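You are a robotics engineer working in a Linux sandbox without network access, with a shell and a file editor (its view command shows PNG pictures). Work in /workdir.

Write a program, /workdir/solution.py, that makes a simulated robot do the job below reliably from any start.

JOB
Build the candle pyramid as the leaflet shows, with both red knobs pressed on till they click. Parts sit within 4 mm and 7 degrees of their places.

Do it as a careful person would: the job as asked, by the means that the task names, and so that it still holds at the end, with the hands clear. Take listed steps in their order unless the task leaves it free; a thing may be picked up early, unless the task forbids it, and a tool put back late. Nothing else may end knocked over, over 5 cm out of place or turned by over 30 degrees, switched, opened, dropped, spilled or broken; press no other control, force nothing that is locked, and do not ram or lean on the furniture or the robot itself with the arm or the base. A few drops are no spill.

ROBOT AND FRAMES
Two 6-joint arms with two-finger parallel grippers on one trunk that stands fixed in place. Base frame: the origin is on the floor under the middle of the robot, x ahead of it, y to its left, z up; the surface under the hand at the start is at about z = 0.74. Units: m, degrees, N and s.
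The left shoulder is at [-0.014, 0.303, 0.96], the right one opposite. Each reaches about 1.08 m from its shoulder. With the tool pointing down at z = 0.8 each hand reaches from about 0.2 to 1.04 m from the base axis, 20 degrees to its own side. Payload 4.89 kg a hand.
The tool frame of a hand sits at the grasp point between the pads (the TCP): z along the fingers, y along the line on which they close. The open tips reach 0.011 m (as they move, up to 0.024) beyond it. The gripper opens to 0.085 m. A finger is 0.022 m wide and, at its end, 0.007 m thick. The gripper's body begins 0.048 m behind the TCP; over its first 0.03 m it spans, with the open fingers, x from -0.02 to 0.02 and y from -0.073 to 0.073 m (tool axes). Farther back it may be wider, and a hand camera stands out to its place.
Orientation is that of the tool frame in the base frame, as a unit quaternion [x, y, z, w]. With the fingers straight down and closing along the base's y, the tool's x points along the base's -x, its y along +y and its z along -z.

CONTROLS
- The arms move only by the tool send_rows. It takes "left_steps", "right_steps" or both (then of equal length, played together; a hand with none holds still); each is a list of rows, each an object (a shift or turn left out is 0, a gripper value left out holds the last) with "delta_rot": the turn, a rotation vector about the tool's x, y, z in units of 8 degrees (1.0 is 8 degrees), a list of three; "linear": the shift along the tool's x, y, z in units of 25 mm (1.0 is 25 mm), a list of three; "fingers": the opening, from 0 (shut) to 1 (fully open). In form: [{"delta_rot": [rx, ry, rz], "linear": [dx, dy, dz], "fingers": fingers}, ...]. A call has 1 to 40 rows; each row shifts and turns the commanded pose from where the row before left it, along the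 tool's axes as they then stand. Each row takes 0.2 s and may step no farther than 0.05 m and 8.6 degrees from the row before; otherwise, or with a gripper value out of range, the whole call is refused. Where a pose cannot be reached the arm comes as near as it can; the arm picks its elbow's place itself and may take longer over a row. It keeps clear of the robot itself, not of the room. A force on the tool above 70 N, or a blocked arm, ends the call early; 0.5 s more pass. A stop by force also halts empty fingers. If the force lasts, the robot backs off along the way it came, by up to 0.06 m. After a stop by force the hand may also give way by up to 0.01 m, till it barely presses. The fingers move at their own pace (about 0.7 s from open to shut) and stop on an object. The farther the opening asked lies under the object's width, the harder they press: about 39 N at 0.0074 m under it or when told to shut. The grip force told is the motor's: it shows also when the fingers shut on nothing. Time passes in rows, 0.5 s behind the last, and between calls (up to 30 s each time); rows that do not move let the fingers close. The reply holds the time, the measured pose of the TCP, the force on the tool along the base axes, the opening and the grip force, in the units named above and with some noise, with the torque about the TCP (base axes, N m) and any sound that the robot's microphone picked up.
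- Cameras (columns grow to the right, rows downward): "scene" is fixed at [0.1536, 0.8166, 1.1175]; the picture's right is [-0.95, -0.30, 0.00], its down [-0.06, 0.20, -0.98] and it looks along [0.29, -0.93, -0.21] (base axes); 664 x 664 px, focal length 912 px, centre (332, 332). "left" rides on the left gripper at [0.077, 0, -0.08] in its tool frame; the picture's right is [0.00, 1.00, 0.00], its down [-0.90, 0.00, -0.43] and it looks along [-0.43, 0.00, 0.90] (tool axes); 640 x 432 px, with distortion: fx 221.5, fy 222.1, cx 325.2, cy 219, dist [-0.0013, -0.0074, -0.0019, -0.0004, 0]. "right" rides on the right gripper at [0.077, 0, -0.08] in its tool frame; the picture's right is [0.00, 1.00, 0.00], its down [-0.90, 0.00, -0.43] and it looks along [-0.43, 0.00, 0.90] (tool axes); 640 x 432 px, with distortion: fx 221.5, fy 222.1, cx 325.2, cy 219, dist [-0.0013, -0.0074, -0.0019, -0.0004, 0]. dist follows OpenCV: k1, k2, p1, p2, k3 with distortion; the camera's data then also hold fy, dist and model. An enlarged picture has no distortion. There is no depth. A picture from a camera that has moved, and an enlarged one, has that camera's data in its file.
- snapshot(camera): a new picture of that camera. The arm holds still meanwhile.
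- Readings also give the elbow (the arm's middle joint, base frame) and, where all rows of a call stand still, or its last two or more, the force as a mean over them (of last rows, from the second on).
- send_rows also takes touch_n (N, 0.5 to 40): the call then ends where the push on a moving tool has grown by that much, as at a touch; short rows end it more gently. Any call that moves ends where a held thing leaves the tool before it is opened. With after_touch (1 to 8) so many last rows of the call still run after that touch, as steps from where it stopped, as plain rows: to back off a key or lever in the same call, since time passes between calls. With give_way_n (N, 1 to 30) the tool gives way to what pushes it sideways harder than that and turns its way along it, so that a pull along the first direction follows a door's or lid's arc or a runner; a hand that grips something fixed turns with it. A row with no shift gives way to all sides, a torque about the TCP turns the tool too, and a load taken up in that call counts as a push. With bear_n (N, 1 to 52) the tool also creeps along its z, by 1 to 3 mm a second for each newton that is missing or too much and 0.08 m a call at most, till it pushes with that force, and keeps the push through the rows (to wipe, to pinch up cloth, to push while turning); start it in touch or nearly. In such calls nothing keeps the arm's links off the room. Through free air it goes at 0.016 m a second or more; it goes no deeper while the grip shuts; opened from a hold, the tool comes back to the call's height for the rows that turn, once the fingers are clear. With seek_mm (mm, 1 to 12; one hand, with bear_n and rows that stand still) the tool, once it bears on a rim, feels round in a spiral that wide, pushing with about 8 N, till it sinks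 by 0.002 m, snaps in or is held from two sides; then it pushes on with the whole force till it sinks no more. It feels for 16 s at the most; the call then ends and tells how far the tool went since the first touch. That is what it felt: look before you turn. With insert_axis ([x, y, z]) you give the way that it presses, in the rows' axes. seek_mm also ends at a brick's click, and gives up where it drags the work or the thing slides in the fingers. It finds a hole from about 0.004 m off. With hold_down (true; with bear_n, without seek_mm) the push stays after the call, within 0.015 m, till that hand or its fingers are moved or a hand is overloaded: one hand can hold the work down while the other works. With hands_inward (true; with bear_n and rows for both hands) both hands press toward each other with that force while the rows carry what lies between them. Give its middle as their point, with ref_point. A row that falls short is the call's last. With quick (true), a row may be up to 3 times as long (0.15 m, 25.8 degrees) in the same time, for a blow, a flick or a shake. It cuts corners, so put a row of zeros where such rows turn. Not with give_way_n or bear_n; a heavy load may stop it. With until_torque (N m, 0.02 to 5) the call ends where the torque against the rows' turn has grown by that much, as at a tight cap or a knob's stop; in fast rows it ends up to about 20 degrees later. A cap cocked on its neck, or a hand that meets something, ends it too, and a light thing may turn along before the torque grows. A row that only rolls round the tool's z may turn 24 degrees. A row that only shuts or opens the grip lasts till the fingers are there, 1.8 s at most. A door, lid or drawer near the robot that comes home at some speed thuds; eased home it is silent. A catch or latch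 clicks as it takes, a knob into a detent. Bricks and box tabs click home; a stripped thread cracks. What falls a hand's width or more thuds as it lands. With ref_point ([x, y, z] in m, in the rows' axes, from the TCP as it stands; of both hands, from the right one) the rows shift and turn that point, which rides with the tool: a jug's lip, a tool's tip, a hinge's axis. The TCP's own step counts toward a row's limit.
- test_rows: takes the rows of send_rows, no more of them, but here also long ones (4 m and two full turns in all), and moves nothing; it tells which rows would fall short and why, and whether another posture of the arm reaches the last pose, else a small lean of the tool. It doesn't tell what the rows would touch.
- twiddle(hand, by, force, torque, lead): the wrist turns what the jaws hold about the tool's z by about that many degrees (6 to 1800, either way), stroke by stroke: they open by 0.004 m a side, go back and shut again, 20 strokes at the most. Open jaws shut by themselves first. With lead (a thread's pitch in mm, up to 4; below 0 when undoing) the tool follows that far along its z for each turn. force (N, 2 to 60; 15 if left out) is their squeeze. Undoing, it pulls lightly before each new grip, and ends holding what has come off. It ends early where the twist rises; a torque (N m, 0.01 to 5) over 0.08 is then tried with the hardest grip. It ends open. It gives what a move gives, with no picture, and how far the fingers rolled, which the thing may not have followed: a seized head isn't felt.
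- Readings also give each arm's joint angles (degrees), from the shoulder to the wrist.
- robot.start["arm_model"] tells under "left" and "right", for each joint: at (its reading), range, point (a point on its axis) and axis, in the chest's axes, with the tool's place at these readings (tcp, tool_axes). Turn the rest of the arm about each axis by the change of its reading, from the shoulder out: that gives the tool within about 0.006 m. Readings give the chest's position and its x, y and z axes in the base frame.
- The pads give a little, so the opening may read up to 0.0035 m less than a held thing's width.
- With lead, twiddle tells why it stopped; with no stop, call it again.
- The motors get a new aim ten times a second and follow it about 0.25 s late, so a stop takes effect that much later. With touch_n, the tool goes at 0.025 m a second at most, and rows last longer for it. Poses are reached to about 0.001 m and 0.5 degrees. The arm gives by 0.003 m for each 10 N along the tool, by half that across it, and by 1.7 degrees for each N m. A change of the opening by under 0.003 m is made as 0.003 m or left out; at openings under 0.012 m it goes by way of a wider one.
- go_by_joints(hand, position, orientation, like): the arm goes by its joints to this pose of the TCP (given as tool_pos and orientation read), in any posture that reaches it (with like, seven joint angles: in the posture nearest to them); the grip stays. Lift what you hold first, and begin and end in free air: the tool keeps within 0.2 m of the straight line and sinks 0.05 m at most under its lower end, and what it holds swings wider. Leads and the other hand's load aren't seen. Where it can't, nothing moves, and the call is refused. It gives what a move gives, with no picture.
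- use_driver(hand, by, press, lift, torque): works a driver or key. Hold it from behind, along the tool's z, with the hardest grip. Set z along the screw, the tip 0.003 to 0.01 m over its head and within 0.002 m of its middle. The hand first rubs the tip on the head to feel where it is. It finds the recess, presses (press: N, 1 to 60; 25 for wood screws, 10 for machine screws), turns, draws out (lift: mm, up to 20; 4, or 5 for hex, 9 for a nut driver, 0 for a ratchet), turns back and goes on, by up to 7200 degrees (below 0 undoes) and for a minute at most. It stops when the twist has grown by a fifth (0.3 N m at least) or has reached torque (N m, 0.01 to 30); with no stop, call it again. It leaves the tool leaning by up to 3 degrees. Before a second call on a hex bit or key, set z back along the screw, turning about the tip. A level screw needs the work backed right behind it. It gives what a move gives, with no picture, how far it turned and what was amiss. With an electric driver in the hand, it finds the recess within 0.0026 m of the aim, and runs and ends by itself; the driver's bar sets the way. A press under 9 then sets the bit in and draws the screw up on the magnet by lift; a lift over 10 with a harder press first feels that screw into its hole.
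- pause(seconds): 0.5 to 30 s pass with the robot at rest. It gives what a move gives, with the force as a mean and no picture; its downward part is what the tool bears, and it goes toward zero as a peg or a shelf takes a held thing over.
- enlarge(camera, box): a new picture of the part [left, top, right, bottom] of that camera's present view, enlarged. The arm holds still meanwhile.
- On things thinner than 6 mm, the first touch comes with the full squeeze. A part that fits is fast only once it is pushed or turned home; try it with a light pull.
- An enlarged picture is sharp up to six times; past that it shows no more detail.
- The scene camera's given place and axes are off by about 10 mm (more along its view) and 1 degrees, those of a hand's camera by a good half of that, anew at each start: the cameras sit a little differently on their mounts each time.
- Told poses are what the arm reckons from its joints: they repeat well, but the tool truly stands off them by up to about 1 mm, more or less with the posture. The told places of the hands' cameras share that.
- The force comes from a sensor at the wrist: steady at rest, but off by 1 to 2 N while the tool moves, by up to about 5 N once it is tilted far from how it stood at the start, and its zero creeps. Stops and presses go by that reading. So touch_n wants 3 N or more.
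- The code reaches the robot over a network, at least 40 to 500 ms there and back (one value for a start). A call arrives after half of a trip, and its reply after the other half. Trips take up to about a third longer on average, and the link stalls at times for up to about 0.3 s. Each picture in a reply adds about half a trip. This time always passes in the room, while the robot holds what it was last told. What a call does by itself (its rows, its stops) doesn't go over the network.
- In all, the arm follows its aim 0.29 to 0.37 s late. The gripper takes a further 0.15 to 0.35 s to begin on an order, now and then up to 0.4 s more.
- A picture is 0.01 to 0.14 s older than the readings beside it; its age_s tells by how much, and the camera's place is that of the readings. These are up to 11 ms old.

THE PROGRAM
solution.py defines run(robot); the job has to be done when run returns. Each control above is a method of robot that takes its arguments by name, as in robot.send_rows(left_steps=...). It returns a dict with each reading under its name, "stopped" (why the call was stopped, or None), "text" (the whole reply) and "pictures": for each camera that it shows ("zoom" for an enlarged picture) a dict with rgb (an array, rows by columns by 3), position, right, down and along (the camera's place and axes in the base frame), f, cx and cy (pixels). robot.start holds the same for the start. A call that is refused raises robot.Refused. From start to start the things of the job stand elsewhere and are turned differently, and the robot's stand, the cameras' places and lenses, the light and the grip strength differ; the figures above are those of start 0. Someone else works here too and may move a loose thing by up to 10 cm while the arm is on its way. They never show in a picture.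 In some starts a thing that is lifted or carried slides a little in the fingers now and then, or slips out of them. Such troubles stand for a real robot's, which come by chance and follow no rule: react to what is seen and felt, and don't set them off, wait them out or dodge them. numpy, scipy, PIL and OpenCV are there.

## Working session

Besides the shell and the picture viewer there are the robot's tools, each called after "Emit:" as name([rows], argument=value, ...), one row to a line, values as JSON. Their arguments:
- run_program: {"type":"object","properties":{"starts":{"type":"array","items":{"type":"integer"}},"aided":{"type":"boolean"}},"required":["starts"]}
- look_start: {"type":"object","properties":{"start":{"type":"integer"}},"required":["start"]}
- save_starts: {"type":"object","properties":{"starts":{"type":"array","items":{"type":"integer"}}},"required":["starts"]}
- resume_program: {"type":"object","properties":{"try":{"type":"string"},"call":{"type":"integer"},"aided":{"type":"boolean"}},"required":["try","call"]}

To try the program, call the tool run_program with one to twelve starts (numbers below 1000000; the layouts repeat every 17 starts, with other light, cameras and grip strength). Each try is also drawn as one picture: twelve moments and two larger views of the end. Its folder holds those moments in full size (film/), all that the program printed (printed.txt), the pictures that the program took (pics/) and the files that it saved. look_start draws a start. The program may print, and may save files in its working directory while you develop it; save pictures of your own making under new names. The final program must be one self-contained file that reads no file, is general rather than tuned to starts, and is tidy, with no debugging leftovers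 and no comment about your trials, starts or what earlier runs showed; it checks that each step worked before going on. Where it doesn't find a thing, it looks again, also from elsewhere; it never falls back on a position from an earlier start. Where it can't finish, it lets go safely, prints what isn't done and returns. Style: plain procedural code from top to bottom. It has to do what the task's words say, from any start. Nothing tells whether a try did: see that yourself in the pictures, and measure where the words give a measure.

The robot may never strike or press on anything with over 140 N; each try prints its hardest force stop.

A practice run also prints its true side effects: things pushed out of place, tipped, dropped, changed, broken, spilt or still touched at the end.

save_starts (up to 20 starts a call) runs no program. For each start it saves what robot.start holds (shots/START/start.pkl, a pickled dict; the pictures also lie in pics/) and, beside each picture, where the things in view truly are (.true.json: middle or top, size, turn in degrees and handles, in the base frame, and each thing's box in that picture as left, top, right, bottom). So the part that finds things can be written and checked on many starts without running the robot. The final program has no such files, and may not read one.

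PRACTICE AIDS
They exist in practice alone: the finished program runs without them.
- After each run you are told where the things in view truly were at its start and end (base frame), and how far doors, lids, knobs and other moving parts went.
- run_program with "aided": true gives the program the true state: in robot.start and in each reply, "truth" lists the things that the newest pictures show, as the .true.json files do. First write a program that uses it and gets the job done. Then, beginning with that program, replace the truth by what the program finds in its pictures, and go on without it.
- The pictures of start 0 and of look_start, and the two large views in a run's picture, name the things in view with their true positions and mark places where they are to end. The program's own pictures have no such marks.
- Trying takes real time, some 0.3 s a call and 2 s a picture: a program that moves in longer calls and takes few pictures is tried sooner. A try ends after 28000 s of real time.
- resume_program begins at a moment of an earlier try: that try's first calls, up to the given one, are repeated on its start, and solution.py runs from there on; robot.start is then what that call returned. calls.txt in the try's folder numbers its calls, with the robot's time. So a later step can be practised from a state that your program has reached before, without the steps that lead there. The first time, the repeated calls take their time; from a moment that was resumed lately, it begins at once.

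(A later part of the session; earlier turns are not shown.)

```bash
cd /workdir/dev && wc -l [a-k]_*.py dev.py && cat a_head.py i_hands.py
```

```text
  104 a_head.py
  173 b_shapes.py
  173 c_arm.py
  163 d_see.py
  324 e_find.py
  242 f_plan.py
  103 g_start.py
   99 h_work.py
  179 i_hands.py
  269 j_build.py
   45 dev.py
 1874 total
"""Build the candle pyramid: turntable, figures, candles, pillars, spindle, beam, knobs, vane wheel.

Poses are 4 x 4 matrices in the base frame, in metres; shapes are given in millimetres. A part's
frame lies in the middle of its lower end, with z along its axis.
"""
import functools
import itertools

import cv2
import numpy as np
from scipy import ndimage
from scipy.optimize import least_squares
from scipy.spatial import cKDTree
from scipy.spatial.distance import cdist
from scipy.spatial.transform import Rotation

MM = 0.001
X, Y, Z = np.eye(3)
HANDS = ('left', 'right')
SIDE = {'left': -1, 'right': 1}
TABLE, BOARD, BASE = 0.740, 0.758, 0.760
RED, GREEN, ORANGE, WHITE, BLACK, PALE, BRASS, BARE = range(8)

command, reading, shoulder, lens, mount, table_colour, world = {}, {}, {}, {}, {}, {}, {}
parts, failed, mistaken, sounds = [], [], [], []
offsets = {hand: [] for hand in HANDS}


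class Trouble(Exception):
    """A step did not work out."""


# ---------------------------------------------------------------- geometry

def unit(v):
    v = np.asarray(v, float)
    return v / np.maximum(np.linalg.norm(v, axis=-1, keepdims=True), 1e-12)


def turn(axis, degrees):
    x, y, z = unit(axis)
    cross, a = np.array([[0, -z, y], [z, 0, -x], [-y, x, 0]]), np.radians(degrees)
    return np.eye(3) + np.sin(a) * cross + (1 - np.cos(a)) * cross @ cross


def frame(position=(0, 0, 0), axes=np.eye(3)):
    pose = np.eye(4)
    pose[:3, :3], pose[:3, 3] = axes, position
    return pose


def shifted(pose, shift):
    return frame(pose[:3, 3] + shift, pose[:3, :3])


def nudged(pose, step):
    return pose @ frame(step[:3], Rotation.from_rotvec(step[3:]).as_matrix())


def inv(pose):
    return frame(-pose[:3, :3].T @ pose[:3, 3], pose[:3, :3].T)


def carry(pose, points):
    return np.asarray(points, float) @ pose[:3, :3].T + pose[:3, 3]


def heading(v):
    return np.degrees(np.arctan2(v[1], v[0]))


def toward(degrees):
    return np.array([np.cos(np.radians(degrees)), np.sin(np.radians(degrees)), 0])


def wrap(angle, period=360):
    return (angle + period / 2) % period - period / 2


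def angle_between(a, b):
    return np.degrees(np.arccos(np.clip(unit(a) @ unit(b), -1, 1)))


def raised(pose, height):
    return shifted(pose, height * Z)


def spun(pose, degrees):
    return pose @ frame(axes=turn(Z, degrees))


def tilt(pose):
    return angle_between(pose[:3, 2], Z)


def apart(a, b):
    """Distance between two poses, seen from above."""
    return np.linalg.norm((a - b)[:2, 3])


def pointing(yaw, lean=0.0, roll=0.0):
    """Tool axes with the fingers down, leaning toward the heading yaw; the camera is behind them at roll 0."""
    return turn(Z, yaw) @ np.diag([-1.0, 1, -1]) @ turn(Y, -lean) @ turn(Z, roll)



# ---------------------------------------------------------------- taking and placing

def seize(robot, part, plan):
    """Comes down round a part and shuts the fingers on it."""
    hand, kind = plan['hand'], part['kind']
    fly(robot, hand, raised(plan['pick'], plan['rise']), width=opening(kind))
    touched = go(robot, hand, plan['pick'], step=0.005, rest=1, touch_n=6)
    short = (reading[hand]['pose'] - plan['pick'])[2, 3]
    if touched: log('  down', touched, (reading[hand]['pose'] - plan['pick'])[:3, 3] / MM, reading[hand]['force'])
    if short < 0.003:
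        settle(robot, hand, raised(plan['pick'], short + 0.0005 if touched else 0))
        offset = carry(inv(reading[hand]['pose']), plan['pick'][:3, 3]) * [1, 0, 1]
        width = set_fingers(robot, hand, 0)
        log('  shut', width / MM, reading[hand]['force'], (reading[hand]['pose'] - plan['pick'])[:3, 3] / MM)
        if abs(width - GRIP[kind][3] * MM) < 0.003:
            part.update(hand=hand, grip=shifted(plan['grip'], offset), turned=plan['turned'], floor=0, came_from=part['pose'], tries=0)
            return
        set_fingers(robot, hand, opening(kind))
    raise Trouble(f'the fingers did not get round the {kind}')


def hover(robot, part, seat, depth):
    """Holds a part still just over a seat so deep; gives what the force reads in free air."""
    hand, goal = part['hand'], seat @ inv(part['grip'])
    go(robot, hand, raised(goal, max(depth + 0.003, (command[hand] - goal)[2, 3])), step=0.02)
    settle(robot, hand, raised(goal, depth + 0.003))
    return reading[hand]['force']


def lower(robot, part, seat, depth):
    """Brings the held part down toward a seat so deep, till it touches; tells how far short of it it ended."""
    hand, idle = part['hand'], hover(robot, part, seat, depth)
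    touched = go(robot, hand, raised(seat @ inv(part['grip']), -0.003), step=0.002, rest=2, touch_n=7)
    log('  lower', (part['pose'] - seat)[:3, 3] / MM, reading[hand]['force'], touched, heard())
    unload(robot, hand, idle[2])
    return (part['pose'] - seat)[2, 3]


def dip(robot, part, seat, depth):
    """Brings a figure's peg well into its hole without bearing on the turntable, which would tip; tells whether it hangs free."""
    hand, idle = part['hand'], hover(robot, part, seat, depth)
    for _ in range(3):
        touched = go(robot, hand, raised(seat @ inv(part['grip']), 0.0022), step=0.001, rest=3, touch_n=4)
        if touched:
            send(robot, hand, [], rest=2)
        log('  dip', (part['pose'] - seat)[:3, 3] / MM, reading[hand]['force'] - idle, touched, heard())
        if np.linalg.norm(reading[hand]['force'] - idle) > 2:
            break
        if not touched:
            return True
    return False


def twist_in(robot, part, seat, depth):
    """Works the held part down into a snug seat with a twist to and fro, so that it cannot stick and jolt the figures."""
    hand, idle = part['hand'], hover(robot, part, seat, depth)
    ends = [a if reachable(hand, spun(seat, a) @ inv(part['grip']), -0.003) else 0 for a in (12, -12)]
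    strokes = zip(np.arange(depth + 0.003, -0.006, -0.0012), itertools.pairwise(itertools.chain([0], itertools.cycle(ends))))
    for height, (first, last) in strokes:
        poses = [spun(raised(seat, height - 0.0012 * t), first + (last - first) * t) @ inv(part['grip']) for t in (1 / 3, 2 / 3, 1)]
        send(robot, hand, poses, rest=1)
        short, push = (part['pose'] - seat)[2, 3], reading[hand]['force'][2] - idle[2]
        twists.append((round(short / MM), round(push)))
        if push > (13 if 0.0012 < short < depth - 0.0012 else 5):
            break
    log('  twist', (part['pose'] - seat)[:3, 3] / MM, ' '.join(f'{a}:{b}' for a, b in twists), ends); twists.clear()
    unload(robot, hand, idle[2])


def unload(robot, hand, idle):
    """Draws the tool up slowly till it no longer presses; idle is what the force read in free air."""
    for _ in range(5):
        push = reading[hand]['force'][2] - idle
        if push < 2.5:
            break
        go(robot, hand, raised(command[hand], push * 0.0003), step=0.002, rest=2)


def press(robot, hand, way, force):
    """Pushes down a little at a time, till the tool has gone this far, bears with this force or something clicks."""
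    idle, end = reading[hand]['force'][2], reading[hand]['pose'][2, 3] - way
    for _ in range(24):
        push = reading[hand]['force'][2] - idle
        if push > force or reading[hand]['pose'][2, 3] + push * 0.0001 < end or clicked():
            break
        go(robot, hand, raised(command[hand], -0.002), step=0.001, rest=2, touch_n=25)
    log('   pressed', push, (reading[hand]['pose'][2, 3] - end) / MM, reading[hand]['force'][:2], sounds)
    unload(robot, hand, idle)


def clicked():
    return any('snap' in sound or 'click' in sound for sound in sounds)


def insert(robot, part, seat, depth):
    """Puts the held part into a seat, feeling round for the hole if it lands on the rim; tells whether it went in."""
    hand, kind = part['hand'], part['kind']
    on_turntable = kind in FIGURES and apart(seat, world['base']) < 0.05
    ahead = unit(((seat - world['base'])[:3, 3] if on_turntable else np.cross(Z, command[hand][:3, 1])) * [1, 1, 0])
    sounds.clear()
    for forth, aside in ((0, 0), (1.3, 0), (-1.3, 0), (0, 1.3), (0, -1.3), (2.6, 0), (-2.6, 0)):
        aim = shifted(seat, (forth * ahead + aside * np.cross(ahead, Z)) * MM)
        if on_turntable:
            if dip(robot, part, aim, depth):
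                return True
        elif kind in ('candle', 'pillar') and depth:
            twist_in(robot, part, aim, depth)
        else:
            short = lower(robot, part, aim, depth)
            if kind in TIGHT and 0.0022 < short < depth - 0.0015:
                press(robot, hand, short, 28)
        if not on_turntable and (part['pose'] - aim)[2, 3] < max(depth - 0.003, 0.003):
            return True
        go(robot, hand, raised(command[hand], 0.006), step=0.002)
        measure_grip(robot, hand, part)
    return False


def let_go(robot, part):
    """Opens the fingers and draws them up clear of the part."""
    hand, kind = part.pop('hand'), part['kind']
    set_fingers(robot, hand, max(opening(kind), reading[hand]['width'] + 0.012))
    go(robot, hand, within_reach(hand, raised(command[hand], rise_for(kind, part['pose'], command[hand]))), step=0.01)


def set_down(robot, part, rest):
    """Puts the held part down outside the pyramid."""
    hand, kind = part['hand'], part['kind']
    depth = SUNK[kind] * MM if kind in SUNK and tilt(rest) < 8 else 0
    fly(robot, hand, within_reach(hand, raised(rest @ inv(part['grip']), depth + 0.025)))
    measure_grip(robot, hand, part)
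    if not insert(robot, part, rest, depth):
        lower(robot, part, rest, depth)
    let_go(robot, part)
    part.update(loose_part(kind, part['pose']))


def put_back(robot, part):
    """Puts the held part back where it came from, or else on a clear spot of the table."""
    tree, cloth = obstacles(), cKDTree(world['cloth'])
    rests = [part['came_from']] + [spun(rest, a) for rest in resting_places(part) for a in range(0, 360, 30)]
    rests = (rest for rest in rests if placing_risk(part['hand'], part['kind'], part['grip'], rest, 0, 0.005, tree, cloth) < np.inf)
    set_down(robot, part, next(rests, part['came_from']))


def push_home(robot, hand, part):
    """Presses on the top of a seated part with the shut finger tips."""
    top, tree, balls = carry(part['pose'], (TIGHT[part['kind']] * MM + 0.008) * Z), obstacles(part), hand_balls(0.0)
    yaw = heading(top - shoulder[hand])
    poses = [frame(top, pointing(yaw, lean, roll)) @ frame(-finger_reach(0) * Z) for lean in (0, 10, 20, 30) for roll in range(-150, 151, 30)]
    poses = [pose for pose in poses if reachable(hand, pose) and gaps(hand, raised(pose, -0.016), balls, tree).min() > 0.002]
    if not poses:
        raise Trouble(f"there is no room to press the {part['kind']} home")
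    above = min(poses, key=lambda pose: posture_change(hand, pose) + 10 * angle_between(pose[:3, 2], -Z))
    set_fingers(robot, hand, 0)
    fly(robot, hand, raised(above, 0.02))
    settle(robot, hand, above)
    sounds.clear()
    go(robot, hand, raised(above, -0.012), step=0.002, rest=1, touch_n=5)
    log('   tips', (reading[hand]['pose'] - above)[:3, 3] / MM, sounds)
    press(robot, hand, 0.012, 52 if part['kind'] == 'knob' else 42)
    part.update(pressed=part['pressed'] + 1, clicked=part['clicked'] or clicked())
    go(robot, hand, raised(above, 0.02), step=0.01)
    set_fingers(robot, hand, 0.06)


def retreat(robot, hand):
    """Draws a hand straight up out of the work."""
    command[hand] = reading[hand]['pose']
    if not held(hand) and reading[hand]['width'] > 0.003 and reading[hand]['squeeze'] > 8:
        set_fingers(robot, hand, reading[hand]['width'] + 0.012)
    above = [raised(command[hand], rise) for rise in np.arange(0.98 - command[hand][2, 3], 0, -0.02)]
    above = [pose for pose in above if apart(off_wall(hand, pose), within_reach(hand, pose)) < 0.005]
    if above:
        go(robot, hand, within_reach(hand, above[0]), step=0.005, touch_n=20)
    if not held(hand) and abs(reading[hand]['width'] - 0.06) > 0.01:
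        set_fingers(robot, hand, 0.06)
```

```bash
cd /workdir/dev && cat j_build.py
```

```text
# ---------------------------------------------------------------- building

# The seats in the leaflet's order: what goes there, what it goes into or onto, its place (on the turntable, or else on
# the base) and how deep it goes (mm).
SEATS = [(('turntable',), 'base', (0, 0, -8), 10),
         *[(FIGURES, 'turntable', (x, y, 12), 7) for x, y in NICHES],
         *[(('candle',), 'base', (x, y, -11), 12.4) for x, y in CUPS],
         *[(('pillar',), 'base', (x, y, -10), 10) for x, y in POSTS],
         (('spindle',), 'turntable', (0, 0, 19), 20),
         (('beam',), 'pillar', (0, 0, 100), 22),
         *[(('knob',), 'pillar', (x, y, 112), 10) for x, y in POSTS],
         (('wheel',), 'spindle', (0, 0, 137), 14)]
# The parts that may need a push, with the height of their tops (mm).
TIGHT = {'candle': 63, 'pillar': 132, 'spindle': 140, 'knob': 21}


def open_seats():
    return [seat for seat in SEATS if all(part['seat'] != seat for part in built())]


def pose_of(seat):
    _, host, spot, _ = seat
    pose = built(host)[0]['pose'] if host == 'turntable' and built(host) else raised(world['base'], -0.008 * (host == 'turntable'))
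    return frame(carry(pose, np.multiply(spot, MM)), turn(Z, heading(pose[:3, 0])))


def home_of(part):
    """The pose in its seat that is nearest to a part's present one."""
    seat = pose_of(part['seat'])
    off = heading(part['pose'][:3, 0]) - heading(seat[:3, 0])
    return spun(seat, off - wrap(off, PERIOD[part['kind']]) if part['kind'] in PERIOD else off)


def errors_of(part):
    """How far a part's middle is beside and above its place (mm), and how far the part is turned from it (degrees)."""
    home, middle = home_of(part), middle_of(part['kind'])
    x, y, z = (carry(part['pose'], middle) - carry(home, middle)) / MM
    return np.hypot(x, y), z, np.degrees(Rotation.from_matrix((inv(home) @ part['pose'])[:3, :3]).magnitude())


def sits_well(part):
    aside, above, turned = errors_of(part)
    return aside < 2.7 and abs(above) < 2.5 and turned < 4.5


def measure_seat(robot, hand, near, seat):
    """Looks at what a seat is in or on, and gives the seat's pose."""
    host, depth, target = seat[1], seat[3] * MM, pose_of(seat)
    if host == 'base':
        measure_base(robot, hand, near, target[:3, 3] + depth * Z)
        return pose_of(seat)
    if host == 'turntable':
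        if not inspect(robot, hand, near, built(host)[0], 1.5):
            raise Trouble('the turntable is not where it was')
        return pose_of(seat)
    rods = built('pillar') if seat[0] == ('beam',) else [min(built(host), key=lambda rod: apart(rod['pose'], target))]
    tops = [measure_top(robot, hand, near, rod) for rod in rods]
    off = wrap(heading(tops[0] - tops[1]) - heading(target[:3, 0]), 180) if len(tops) == 2 else 0
    return spun(frame(np.mean(tops, 0) - depth * Z, target[:3, :3]), off)


def place(robot, part, seat):
    """Carries the held part to its seat, measures both, and puts it in."""
    hand, kind, depth = part['hand'], part['kind'], seat[3] * MM
    part['tries'] += 1
    for _ in range(3):
        turned = choose_turn(part, pose_of(seat), depth)
        over = within_reach(hand, raised(spun(pose_of(seat), turned) @ inv(part['grip']), depth + (0.05 if kind == 'beam' else 0.02)))
        fly(robot, hand, over)
        target = spun(measure_seat(robot, hand, over, seat), turned)
        if kind == 'beam':
            top = measure_top(robot, hand, over, built('spindle')[0])
        fly(robot, hand, over)
        if not measure_grip(robot, hand, part):
            raise Trouble(f'the {kind} cannot be made out in the fingers')
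        if placing_risk(hand, kind, part['grip'], target, depth, 0.005, obstacles(), cKDTree(world['cloth'])) < np.inf:
            break
    else:
        raise Trouble(f'there is no room to put the {kind} in')
    threaded = kind != 'beam' or insert(robot, part, frame(top - 0.010 * Z, target[:3, :3]), 0.010)
    if not (threaded and insert(robot, part, target, depth)):
        raise Trouble(f'the {kind} does not go in')
    part.update(seat=seat, floor=target[2, 3] + (depth if kind in SUNK else 0), clicked=clicked(), pressed=0, righted=0)
    let_go(robot, part)
    part['pose'] = spun(target, -turned)


def straighten(robot, hand, part):
    """Grips a part that is askew in its seat and sets it right."""
    plan, floor, home = choose_grasp(part, part['pose'], 0, hands=[hand]), part['floor'], home_of(part)
    part['righted'] += 1
    if not plan:
        return
    seize(robot, part, plan)
    part['floor'] = floor
    measure_grip(robot, hand, part)
    seat, idle = part.pop('seat'), reading[hand]['force'][2]
    go(robot, hand, raised(home @ inv(part['grip']), max(0, (part['pose'] - home)[2, 3])), step=0.002, rest=2, touch_n=15)
    go(robot, hand, raised(home @ inv(part['grip']), 0.001 if part['kind'] in FIGURES else -0.002), step=0.002, rest=2, touch_n=7)
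    unload(robot, hand, idle)
    let_go(robot, part)
    part.update(seat=seat, pose=home)


def follow_turntable(part):
    """Keeps the turntable and the figures on it together, after one of them has been measured."""
    if part['kind'] in FIGURES:
        turntable, spot = built('turntable')[0], part['seat'][2]
        x, y, z = carry(inv(turntable['pose']), part['pose'][:3, 3]) / MM
        off = wrap(heading((x, y)) - heading(spot))
        if 5 < abs(off) < 60 and abs(np.hypot(x, y) - np.hypot(*spot[:2])) < 2.5 and abs(z - spot[2]) < 2.5:
            turntable['pose'] = spun(turntable['pose'], off)
    for figure in built(*FIGURES):
        if figure is not part:
            figure['pose'] = home_of(figure)


def secure(robot, hand, part):
    """Looks how a part sits in its seat, and presses it home or sets it right as long as there is need and hope."""
    kind = part['kind']
    while True:
        near = command[hand] if apart(command[hand], part['pose']) < 0.05 else lookout(hand, part)
        there = inspect(robot, hand, near, part, 2)
        if kind in ('turntable', *FIGURES):
            follow_turntable(part)
        aside, above, turned = errors_of(part)
        log('  seated', kind, there, aside, above, turned, part['clicked'])
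        if not there or apart(part['pose'], home_of(part)) > 0.005 or above > part['seat'][3] - 1 or tilt(part['pose']) > 20:
            del part['seat']
            raise Trouble(f'the {kind} is not in its seat')
        if kind in TIGHT and aside < 2.7 and part['pressed'] < 2 and (above > 2 or kind == 'knob' and not part['clicked']):
            push_home(robot, hand, part)
        elif not sits_well(part) and part['righted'] < 3:
            straighten(robot, hand, part)
        else:
            return


def review(robot):
    """Looks at all that is built from three sides, and sees to the parts that do not sit well."""
    hand = min(HANDS, key=lambda hand: np.linalg.norm(world['base'][:3, 3] - shoulder[hand]))
    make_room(robot, hand)
    views = list(round_base(robot, hand, ((-90, 0, 0.26, 0), (0, 20, 0.28, 0), (90, 0, 0.26, 0))))
    views = [dict(view, near=depth_map(view, built())) for view in views]
    pose, share = fit(slabs()[0], views, (2, 2, 1, 0.15, 0.15, 1))
    log('review', [v['n'] for v in views], share, (pose - world['base'])[:3, 3] / MM)
    if share < 0.4:
        raise Trouble('the base is not where it was')
    move_base(pose)
    for part in built('wheel') or sorted(built(), key=lambda part: SEATS.index(part['seat'])):
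        others = [thing for thing in parts if thing is not part]
        pose, share = refit(part, [dict(view, near=depth_map(view, others)) for view in views], 2)
        log('  review', part['kind'], share, np.array(errors_of(dict(part, pose=pose))))
        if share < 0.45 or not sits_well(dict(part, pose=pose)) or part['kind'] == 'knob' and not (part['clicked'] or part['pressed'] > 1):
            try:
                secure(robot, hand, part)
            except Trouble:
                if 'seat' in part:
                    raise


def choose_way(part, seat):
    """The plan for a part, and the resting place that it leads to if the part has to be gripped anew."""
    target, depth = pose_of(seat), seat[3] * MM
    plan = choose_grasp(part, target, depth)
    if plan and plan['cost'] < 3.4:
        return None, plan
    rest, relay = choose_relay(part, target, depth, plan['cost'] + 0.5 if plan else np.inf)
    return (rest, relay) if relay else (None, plan)


def fetch(robot, seat):
    """Takes the part that is easiest to get for a seat; gives it, and the place to lay it if it must be gripped anew."""
    def ease(part):
        plan = choose_grasp(part, pose_of(seat), seat[3] * MM)
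        return plan['cost'] if plan else np.inf
    choice = [part for part in parts if part['kind'] in seat[0] and 'seat' not in part]
    if not choice:
        raise Trouble(f"no {' or '.join(seat[0])} was found")
    part, looked = min(choice, key=ease), []
    while True:
        rest, plan = choose_way(part, seat)
        hand = plan['hand'] if plan else min(HANDS, key=lambda hand: np.linalg.norm(part['pose'][:3, 3] - shoulder[hand]))
        log(part['kind'], seat[2], hand, plan and ('slant', plan['slant'], 'firm', round(plan['firm'], 1), 'cost', round(plan['cost'], 2)), 'relay' * (rest is not None))
        make_room(robot, hand)
        if hand in looked:
            break
        looked.append(hand)
        if abs(reading[hand]['width'] - 0.06) > 0.01:
            set_fingers(robot, hand, 0.06)
        near = within_reach(hand, raised(plan['pick'], plan['rise'] + 0.01)) if plan else lookout(hand, part)
        if not inspect(robot, hand, near, part, 4):
            mistaken.append(part)
            raise Trouble(f"the {part['kind']} is not where it was")
    if not plan:
        raise Trouble(f"the {part['kind']} cannot be taken")
    failed.append((part['kind'], hand, plan['pick']))
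    seize(robot, part, plan)
    go(robot, hand, raised(plan['pick'], plan['rise']), step=0.008)
    return part, rest


def fill(robot, seat):
    """Does the next step toward filling a seat."""
    part, rest = in_hand(), None
    if part and (part['tries'] > 1 or part['kind'] not in seat[0]):
        put_back(robot, part)
        review(robot)
        return
    if part:
        make_room(robot, part['hand'])
    else:
        part, rest = fetch(robot, seat)
    if rest is not None:
        set_down(robot, part, spun(rest, part['turned']))
    else:
        hand = part['hand']
        place(robot, part, seat)
        secure(robot, hand, part)
    failed[-1:] = []


def take_stock(robot, attempt):
    """Raises both hands, checks what is built, and finds all other parts."""
    for hand in HANDS:
        retreat(robot, hand)
    views = survey(robot, attempt)
    if built() and not in_hand():
        review(robot)
    parts[:] = [part for part in parts if 'seat' in part or 'hand' in part]
    hiding = [part for part in built() if part['kind'] != 'turntable']
    find_all([dict(view, near=np.minimum(view['near'], depth_map(view, hiding))) for view in views])


def finish(robot):
    """Puts down what a hand still holds, and takes both hands clear."""
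    for hand in HANDS:
        try:
            retreat(robot, hand)
            if held(hand):
                put_back(robot, held(hand))
            park(robot, hand)
        except (Trouble, robot.Refused) as trouble:
            print(f'The {hand} hand could not be put away: {trouble}.')


def run(robot):
    wake(robot)
    setbacks = []
    while len(setbacks) < 20 and setbacks.count(len(built())) < 6:
        try:
            take_stock(robot, len(setbacks))
            while open_seats():
                checkpoint()
                if open_seats()[0][0] in (('spindle',), ('wheel',)) and not in_hand():
                    review(robot)
                fill(robot, open_seats()[0])
            break
        except (Trouble, robot.Refused) as trouble:
            log('TROUBLE', trouble)
            print(f'Setback: {trouble}.')
            setbacks.append(len(built()))
    finish(robot)
    undone = [' or '.join(seat[0]) + ' not in place' for seat in open_seats()]
    undone += [part['kind'] + ' askew' for part in built() if not sits_well(part)]
    undone += ['no click heard from a knob' for part in built('knob') if not part['clicked']]
    print('Not done: ' + ', '.join(undone) + '.' if undone else 'The pyramid is built.')
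```

```bash
cd /workdir/dev && cat c_arm.py f_plan.py
```

```text
# ---------------------------------------------------------------- the arms

def other(hand):
    return HANDS[hand == 'left']


def posture(hand, pose):
    """The arm's swing and its wrist's pitch, bend and roll at a tool pose, its stretch, and the lower links as balls."""
    side, (x, _, z, tcp) = SIDE[hand], pose[:3].T
    wrist = tcp - 0.242 * z
    out = wrist - shoulder[hand]
    swing = heading(out) - side * np.degrees(np.arcsin(min(1, 0.134 / np.hypot(out[0], out[1]))))
    ahead, across = toward(swing), toward(swing + 90)
    link = unit([z[1] * across[2] - z[2] * across[1], z[2] * across[0], z[0] * across[1] - z[1] * across[0]])
    far, high = (out - 0.1 * link) @ ahead, (out - 0.1 * link)[2]
    stretch = np.hypot(far, high)
    pitch = np.degrees(np.arctan2(-link[2], link @ ahead))
    roll = side * np.degrees(np.arctan2(pose[:3, 1] @ link, -x @ link))
    angles = np.array([swing, pitch, angle_between(side * z, across), roll])
    slope = np.arctan2(high, far) - np.arccos(np.clip((stretch ** 2 + 0.392 ** 2 - 0.425 ** 2) / (0.784 * stretch), -1, 1))
    joint, forearm = wrist - 0.1 * link, np.cos(slope) * ahead + np.sin(slope) * Z
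    centres = [wrist, wrist + 0.03 * link, joint, joint - side * 0.06 * across]
    centres += [joint - side * 0.127 * across - t * forearm for t in (0, 0.08, 0.16, 0.24)]
    return angles, stretch, np.column_stack([centres, np.full(len(centres), 0.058)])


def posture_axes(hand, angles):
    swing, pitch, bend, roll = angles
    return turn(Z, swing) @ turn(Y, pitch) @ turn(X, SIDE[hand] * (90 - bend)) @ pointing(0, 0, SIDE[hand] * roll)


def headroom(centres, radii):
    """How far each ball is from the wall behind the table and from the shelf on that wall."""
    if 'back' not in world:
        return np.ones(len(radii))
    return np.interp(centres[:, 2] + radii, [1.2, 1.34], [0.44, 0.21]) - carry(inv(world['back']), centres)[:, 0] - radii


def reachable(hand, pose, spare=0.0):
    """Tells whether a tool pose is within the joints' ranges, and clear of the wall and the rest of the robot."""
    (swing, pitch, bend, roll), stretch, links = posture(hand, pose)
    if not (0.16 + spare < stretch < 0.810 - spare and abs(swing) < 80 and abs(pitch) < 80 and 25 < bend < 141 - 300 * spare
            and abs(roll) < 173 - 500 * spare):
        return False
    centres, radii = np.vstack([carry(pose, BULK[:, :3]), links[:4, :3]]), np.r_[BULK[:, 3], links[:4, 3]] + spare
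    elbow = links[4, :3] + 0.392 * unit(links[5, :3] - links[4, :3])
    upper = np.linspace(shoulder[hand], elbow, 12) + SIDE[hand] * 0.135 * toward(swing + 90)
    if headroom(np.vstack([centres, links[4:, :3], elbow, upper[-1]]), np.r_[radii, np.full(6, 0.06)]).min() < 0:
        return False
    return ((cdist(centres, upper).min(1) > radii + 0.09).all() and np.hypot(upper[:, 0] + 0.15, upper[:, 1]).min() > 0.18
            and (np.hypot(*np.maximum(centres[:, ::2] - [0.15, 0.76], 0).T) > radii + 0.055).all()
            and np.linalg.norm(centres - shoulder[other(hand)], axis=1).min() > 0.3 and (links[2, :3] - shoulder[hand]) @ toward(swing) > 0.02)


def held(hand):
    return next((part for part in parts if part.get('hand') == hand), None)


def in_hand():
    return held('left') or held('right')


def built(*kinds):
    return [part for part in parts if 'seat' in part and part['kind'] in (kinds or [part['kind']])]


def move_base(pose):
    for part in built():
        part['pose'] = pose @ inv(world['base']) @ part['pose']
    world['base'] = pose


def forget(part):
    parts[:] = [kept for kept in parts if kept is not part]


def note(reply):
    sounds.extend(line for line in reply['text'].splitlines() if line.startswith('heard'))
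    for hand in HANDS:
        axes = Rotation.from_quat(reply[hand + '_orientation']).as_matrix()
        reading[hand] = dict(pose=frame(reply[hand + '_tool_pos'], axes), width=reply[hand + '_gripper_width'],
                             squeeze=reply[hand + '_gripper_force'], force=np.array(reply[hand + '_contact_force']))
        if held(hand):
            held(hand)['pose'] = reading[hand]['pose'] @ held(hand)['grip']
    return reply


def within_reach(hand, pose):
    """The pose, drawn toward the shoulder as far as the arm needs."""
    excess = posture(hand, pose)[1] - 0.811
    return shifted(pose, 1.2 * excess * unit((shoulder[hand] - pose[:3, 3]) * [1, 1, 0])) if excess > 0 else pose


def off_wall(hand, pose):
    """The pose, drawn back from the wall and its shelf as far as the arm needs."""
    pose = within_reach(hand, pose)
    balls = np.vstack([np.column_stack([carry(pose, BULK[:, :3]), BULK[:, 3]]), posture(hand, pose)[2]])
    lack = -headroom(balls[:, :3], balls[:, 3]).min()
    return within_reach(hand, shifted(pose, -lack * world['back'][:3, 0])) if lack > 0 else pose


def route(hand, start, goal, step=0.04):
    """Poses from start to goal, on an arc round the shoulder and with the wrist's joints turning evenly."""
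    def coordinates(pose):
        out = pose[:3, 3] - shoulder[hand]
        return np.r_[np.hypot(out[0], out[1]), heading(out), out[2], posture(hand, pose)[0]]
    a, b = coordinates(start), coordinates(goal)
    n = int(np.linalg.norm((goal - start)[:3, 3]) / step) + 1
    while True:
        poses = [frame(shoulder[hand] + c[0] * toward(c[1]) + c[2] * Z, posture_axes(hand, c[3:])) for c in np.linspace(a, b, n + 1)[1:]]
        poses = [within_reach(hand, pose) for pose in poses]
        excess = max(max(np.arccos(min(1, ((p * q)[:3, :3].sum() - 1) / 2)) / np.radians(8.4), np.linalg.norm((p - q)[:3, 3]) / 0.048)
                     for p, q in zip([within_reach(hand, start)] + poses, poses))
        if excess < 1:
            return poses
        n = max(n + 1, int(n * excess))


def rows_for(hand, poses):
    steps = [inv(last) @ pose for last, pose in zip([command[hand], *poses], poses)]
    return [{'linear': (step[:3, 3] / 0.025).tolist(),
             'delta_rot': (Rotation.from_matrix(step[:3, :3]).as_rotvec(degrees=True) / 8).tolist()} for step in steps]


def test(robot, hand, poses):
    """What the robot says to taking the arm through these poses."""
    stride = len(poses) // 40 + 1
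    reply = robot.test_rows(**{hand + '_steps': rows_for(hand, poses[::-stride][::-1])})
    if 'fall short' in reply['text']: log('   test', reply['text'], poses[-1][:3, 3], posture(hand, poses[-1])[:2])
    return reply['text']


def send(robot, hand, poses, width=None, rest=0, **options):
    """Runs the tool through the poses, then through so many rows of rest; tells whether a touch ended it."""
    poses = (poses or [command[hand]]) + (poses or [command[hand]])[-1:] * rest
    for first in range(0, len(poses), 40):
        rows = rows_for(hand, poses[first:first + 40])
        if width is not None and not first:
            rows[0]['fingers'] = min(1.0, width / 0.085)
        reply = note(robot.send_rows(**{hand + '_steps': rows}, **options))
        goal, part = poses[first + len(rows) - 1], held(hand)
        astray = 'short' in reply['text'] or not options and np.linalg.norm((goal - reading[hand]['pose'])[:3, 3]) > 0.01
        command[hand] = reading[hand]['pose'] if reply['stopped'] or astray else goal
        if astray: log('   astray', (goal - reading[hand]['pose'])[:3, 3] / MM, reply['stopped'])
        if part and (reading[hand]['width'] < 0.003 or 'left the tool' in reply['text']):
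            log('   lost', reply['stopped'], reading[hand]['width'], part['pose'][:3, 3], sounds)
            forget(part)
            raise Trouble(f"the {part['kind']} slipped out of the fingers")
        if reply['stopped'] and options:
            return True
        if reply['stopped'] or astray:
            raise Trouble(f"the {hand} arm did not get there: {reply['stopped']}")
    return False


def go(robot, hand, goal, step=0.04, **options):
    return send(robot, hand, route(hand, command[hand], goal, step), **options)


def settle(robot, hand, goal):
    """Brings the tool to a pose near by, till the readings agree with it."""
    go(robot, hand, goal, step=0.02, rest=2)
    for _ in range(2):
        if apart(goal, reading[hand]['pose']) < 0.5 * MM:
            break
        command[hand] = shifted(goal, 0.75 * (reading[hand]['pose'] - goal)[:3, 3])
        go(robot, hand, goal, rest=2)


def set_fingers(robot, hand, width):
    send(robot, hand, [], width=width, rest=1)
    return reading[hand]['width']


# ---------------------------------------------------------------- routes and grasps

# For each kind: where along its axis it is gripped (from, best, to), its width there, how far the finger tips
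# pass that point, and the height on the part under which the tips must not go (all mm).
GRIP = {'tree': (15, 17, 19, 26, 8, 6), 'snowman': (16, 18, 20, 25, 8, 6), 'candle': (35, 45, 53, 14, 12, 20),
        'pillar': (89, 98, 106, 18, 12, 20), 'spindle': (100, 118, 132, 8, 15, 30), 'turntable': (25, 30, 35, 22, 8, 20.5),
        'wheel': (27, 32, 36, 18, 7.5, 23), 'knob': (10, 11, 12, 24, 7, 3), 'beam': (6, 6, 9, 24, 4, 1.5)}


def obstacles(without=None, cloth=False):
    things = [dict(kind=kind, pose=world[kind]) for kind in ('base', 'leaflet', *PLATE) if kind in world]
    things += [part for part in parts if part is not without and not part.get('hand')]
    points = [carry(thing['pose'], SKIN[thing['kind']]) for thing in things]
    return cKDTree(np.vstack(points + [world['cloth']] * cloth))


def laden_balls(hand, width):
    """The gripper, and what it holds, as balls in the tool frame."""
    balls, part = hand_balls(round(width, 3)), held(hand)
    if part:
        points = carry(part['grip'], SKIN[part['kind']][::7])
        balls = np.vstack([balls, np.column_stack([points, np.full(len(points), MM)])])
    return balls


def gaps(hand, pose, balls, tree):
    """How far each of the balls, and of the arm's lower links, is from the table, the things on it and the wall."""
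    links = posture(hand, pose)[2]
    centres, radii = np.vstack([carry(pose, balls[:, :3]), links[:, :3]]), np.r_[balls[:, 3], links[:, 3]]
    distance = np.minimum(centres[:, 2] - TABLE, radii + 0.02)
    for group, bound in ((radii < 0.012, 0.032), (radii >= 0.012, 0.08)):
        distance[group] = np.minimum(distance[group], tree.query(centres[group], distance_upper_bound=bound)[0])
    return np.minimum(distance - radii, headroom(centres, radii) + 0.02)


def ways(hand, start, goal):
    """Ways from start to goal as corner poses: the direct one, then up, across and down. A load is kept low."""
    yield [start, goal]
    path, swerves = (goal - start)[:3, 3] * [1, 1, 0], (0, 0.07, -0.07, 0.15, -0.15)
    aside = np.cross(Z, unit(path)) if np.linalg.norm(path) > 0.05 else toward(heading(start[:3, 3] - shoulder[hand]))
    options = itertools.product((0, 0.02, 0.04, 0.07, 0.1, 0.14, 0.19), swerves, swerves)
    for rise, first, last in sorted(options, key=lambda way: way[0] + (0.2 if held(hand) else 0.8) * (abs(way[1]) + abs(way[2]))):
        a, b = (off_wall(hand, raised(pose, max(start[2, 3], goal[2, 3]) + rise - pose[2, 3])) for pose in (start, goal))
        leg = route(hand, a, b, 0.02)
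        bends = [within_reach(hand, shifted(leg[k], swerve * aside)) for k, swerve in ((len(leg) // 8, first), (-1 - len(leg) // 8, last)) if swerve]
        if all(reachable(hand, bend, -0.003) for bend in bends):
            yield [start, a, *bends, b, goal]


def clear_ways(hand, goal, width):
    """Lists of poses that lead to a goal: first the mildest ways that are well clear of everything, then the narrow ones."""
    tree, balls = obstacles(cloth=True), laden_balls(hand, max(reading[hand]['width'], width or 0))
    ends, narrow = min(gaps(hand, pose, balls, tree).min() for pose in (command[hand], goal)), []
    for corners in ways(hand, command[hand], goal):
        straight_up, straight_down = (int(apart(*leg) < 0.03) for leg in (corners[:2], corners[-2:]))
        level, gap = corners[straight_up:len(corners) - straight_down] if len(corners) > 2 else corners, np.inf
        for pose in itertools.chain(level, *(route(hand, a, b, 0.012) for a, b in zip(level, level[1:]))):
            gap = min(gap, gaps(hand, pose, balls, tree).min())
            if gap < 0.002:
                break
        if gap >= 0.002:
            legs = [route(hand, a, b) + [b] for a, b in zip(corners, corners[1:]) if not np.allclose(a, b, atol=1e-5)]
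            poses = sum(legs, []) or [goal]
            if gap >= (min(0.014, ends - 0.001) if len(corners) == 2 and ends > 0.007 else 0.014):
                if held(hand) and len(corners) > 2: log('   carry', [np.round(c[:3, 3], 2).tolist() for c in corners])
                yield poses
            else:
                narrow.append((gap, poses))
    yield from (poses for _, poses in sorted(narrow, key=lambda way: -way[0]))


def fly_to_any(robot, hand, goals, width=None):
    """Goes to the first of some poses that there is a way to; tells whether there was one."""
    for goal in goals:
        for poses in itertools.islice(clear_ways(hand, goal, width), 24):
            verdict = test(robot, hand, poses)
            if 'fall short' not in verdict:
                send(robot, hand, poses, width=width, rest=1)
                return True
            if 'no clear posture' in verdict:
                break
    return False


def fly(robot, hand, goal, width=None):
    if not fly_to_any(robot, hand, [goal], width):
        raise Trouble(f'the {hand} hand has no clear way')


def parking(hand):
    swing = np.clip(heading(world['base'][:3, 3] - shoulder[hand]) - 65 * SIDE[hand], -55, 25)
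    return frame([*(shoulder[hand] + 0.33 * toward(swing))[:2], 0.98], pointing(swing))


def park(robot, hand):
    if apart(command[hand], parking(hand)) > 0.03:
        fly(robot, hand, parking(hand))


def make_room(robot, hand):
    """Parks the other arm."""
    park(robot, other(hand))


def opening(kind):
    return (GRIP[kind][3] + 12) * MM


def plain_grip(kind, slant):
    """A part's pose in the tool, when the tool is so many degrees off its axis (above zero, with the camera high)."""
    _, place, _, width, bite, lowest = GRIP[kind]
    axes = turn(Y, 180 - slant)
    corner = place - bite * abs(axes[2, 2]) - 11 * abs(axes[0, 2])
    return frame((finger_reach(width * MM) - bite * MM) * Z, axes) @ frame(-(place + max(0, lowest - corner)) * MM * Z)


def firmness(kind, grip):
    """How far (mm) inside the pads' edges they touch the part."""
    low, _, high, width, _, _ = GRIP[kind]
    x, _, z = carry(grip, np.linspace(low, high, 15)[:, None] * MM * Z).T / MM
    return np.minimum(11 - abs(x), finger_reach(width * MM) / MM - z).max()


def risk(hand, pose, kind, rise, tree, cloth):
    """A rating of the way straight down to a pose with the fingers a little open; infinite where it cannot be gone."""
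    if not (reachable(hand, pose) and reachable(hand, raised(pose, rise), 0.002)):
        return np.inf
    balls = hand_balls(round(opening(kind), 3))
    (_, pitch, _, roll), stretch, links = posture(hand, pose)
    needed = np.where(np.r_[balls[:, 3], links[:, 3]] > 0.0045, 0.005, 0.0007)
    total = 25 * max(0, stretch - 0.77) + 0.01 * max(0, abs(roll) - 130)
    for height in np.arange(0, rise, 0.012):
        gap = gaps(hand, raised(pose, height), balls, tree) - needed
        if gap.min() < 0:
            return np.inf
        total += 0.03 * (np.maximum(0, 1 - gap / 0.01) ** 2).sum()
    if cloth.n:
        total += 0.05 * (cloth.query(carry(pose, balls[:, :3]), distance_upper_bound=0.045)[0] < balls[:, 3] + 0.004).sum()
    return total


def rise_for(kind, pose, tool):
    """How far the tool has to rise for the finger tips to be well over a part."""
    tips = carry(tool, hand_balls(round(opening(kind), 3))[:, :3])[:, 2].min()
    return max(0.03, carry(pose, SKIN[kind])[:, 2].max() + 0.012 - tips)


def turns_for(kind):
    """The turns about its own axis with which a part may go into its seat."""
    return np.arange(0, 360, PERIOD.get(kind, 15))


def placing_risk(hand, kind, grip, seat, depth, spare, tree, cloth):
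    tool = seat @ inv(grip)
    return risk(hand, raised(tool, spare), kind, max(rise_for(kind, seat, tool), depth + 0.015), tree, cloth)


def choose_turn(part, seat, depth):
    """The turn with which the held part is best put into its seat."""
    hand, kind, tree, cloth = part['hand'], part['kind'], obstacles(), cKDTree(world['cloth'])

    def cost(turned):
        rating = placing_risk(hand, kind, part['grip'], spun(seat, turned), depth, 0.001, tree, cloth)
        if rating == np.inf:
            rating = 5 + placing_risk(hand, kind, part['grip'], spun(seat, turned), depth, 0.005, tree, cloth)
        return rating + 0.002 * posture_change(hand, spun(seat, turned) @ inv(part['grip']))
    least, turned = min((cost(turned), turned) for turned in part['turned'] + turns_for(kind))
    if least == np.inf:
        raise Trouble(f'the {kind} cannot be put in as it lies in the fingers')
    return turned


def choose_grasp(part, seat, depth, limit=np.inf, hands=HANDS):
    """The best way to take a part so that it can be put straight into a seat: hand, grip, and both tool poses."""
    kind, pose, best = part['kind'], part['pose'], dict(cost=limit)
    tree, cloth = obstacles(part), cKDTree(world['cloth'])
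    tips = hand_balls(GRIP[kind][3] * MM)
    tips = np.vstack([balls[balls[:, 2] > 0.012] for balls in (tips, hand_balls(round(opening(kind), 3)))])
    if tilt(pose) < 30:
        spins = np.arange(0, 360, {'beam': 180, 'turntable': 22.5}.get(kind, 15))
    else:
        spins = heading(pose[2, :3]) + np.array([0, 12, -12, 25, -25, 180, 192, 168, 205, 155])
    effort = {a: 0.00035 * ((tilt(pose) - a) ** 2 + (tilt(seat) - a) ** 2) + 0.004 * a for a in np.arange(0, 100, 7.5)}
    slants = [sign * a for a in sorted(effort, key=effort.get) for sign in ((-1, 1) if a else (1,)) if abs(tilt(seat) - a) < 70]
    for slant, hand in itertools.product(slants, hands):
        rough = effort[abs(slant)] + 0.3 * (apart(command[hand], parking(hand)) < 0.03)
        places = {}
        for spin in spins:
            tool = spun(pose, spin) @ inv(plain_grip(kind, slant))
            if rough > best['cost'] or tool[2, 2] > -0.4 or not reachable(hand, tool):
                continue
            for _ in range(5):
                tool = raised(tool, max(0, 0.0013 - gaps(hand, tool, tips, tree).min()))
            grip, rise = inv(tool) @ pose, rise_for(kind, pose, tool)
            firm = firmness(kind, grip)
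            cost = rough + 0.25 * max(0, 6.5 - firm) ** 2 + 0.002 * posture_change(hand, tool)
            cost += sum(0.7 for tried in failed if tried[:2] == (kind, hand) and (tried[2] * tool)[:3, :3].sum() > 2.7)
            if firm > 2 and cost < best['cost']:
                cost += risk(hand, tool, kind, rise, tree, cloth)
            if firm <= 2 or cost >= best['cost']:
                continue
            for turned in turns_for(kind) - spin * (kind not in PERIOD):
                key = (round(turned + spin) % 360, *np.round(grip[:3, 3], 3))
                if key not in places:
                    places[key] = placing_risk(hand, kind, grip, spun(seat, turned), depth, 0.003 if kind in FIGURES else 0.001, tree, cloth)
                if cost + places[key] < best['cost']:
                    best = dict(cost=cost + places[key], hand=hand, grip=grip, pick=tool, rise=rise, turned=turned, slant=slant, firm=firm)
    return best if 'hand' in best else None


def resting_places(part):
    """Poses in which a part can be laid down on a clear spot of the table, nearest to the base first."""
    kind, things = part['kind'], obstacles(part, cloth=True).data
    room = cKDTree(things[:, :2]).query(world['table'])[0] - np.linalg.norm(SKIN[kind] - middle_of(kind), axis=1).max()
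    spots = sorted(world['table'][room > 0.025], key=lambda spot: np.linalg.norm(spot - world['base'][:2, 3]))
    chosen = []
    for spot in spots:
        if len(chosen) < 5 and all(np.linalg.norm(spot - earlier) > 0.07 for earlier in chosen):
            chosen.append(spot)
    attitude = resting(kind, RESTS[kind][0][0], TABLE)
    return [frame([*spot, 0], turn(Z, a)) @ attitude for spot in chosen for a in range(0, 360, 30)]


def choose_relay(part, seat, depth, limit):
    """A pose on the table from which a part is much easier to put into its seat, and the way to lay it there."""
    best = None, None
    for rest in resting_places(part):
        kept, part['pose'] = part['pose'], rest
        onward = choose_grasp(part, seat, depth, min(limit, 3))
        part['pose'] = kept
        plan = onward and choose_grasp(part, rest, 0, limit - onward['cost'])
        if plan:
            best, limit = (rest, plan), plan['cost'] + onward['cost'] - 0.3
            if plan['cost'] < 1.3:
                break
    return best


def posture_change(hand, pose):
    return abs(posture(hand, pose)[0] - posture(hand, command[hand])[0])[1:].sum()
```

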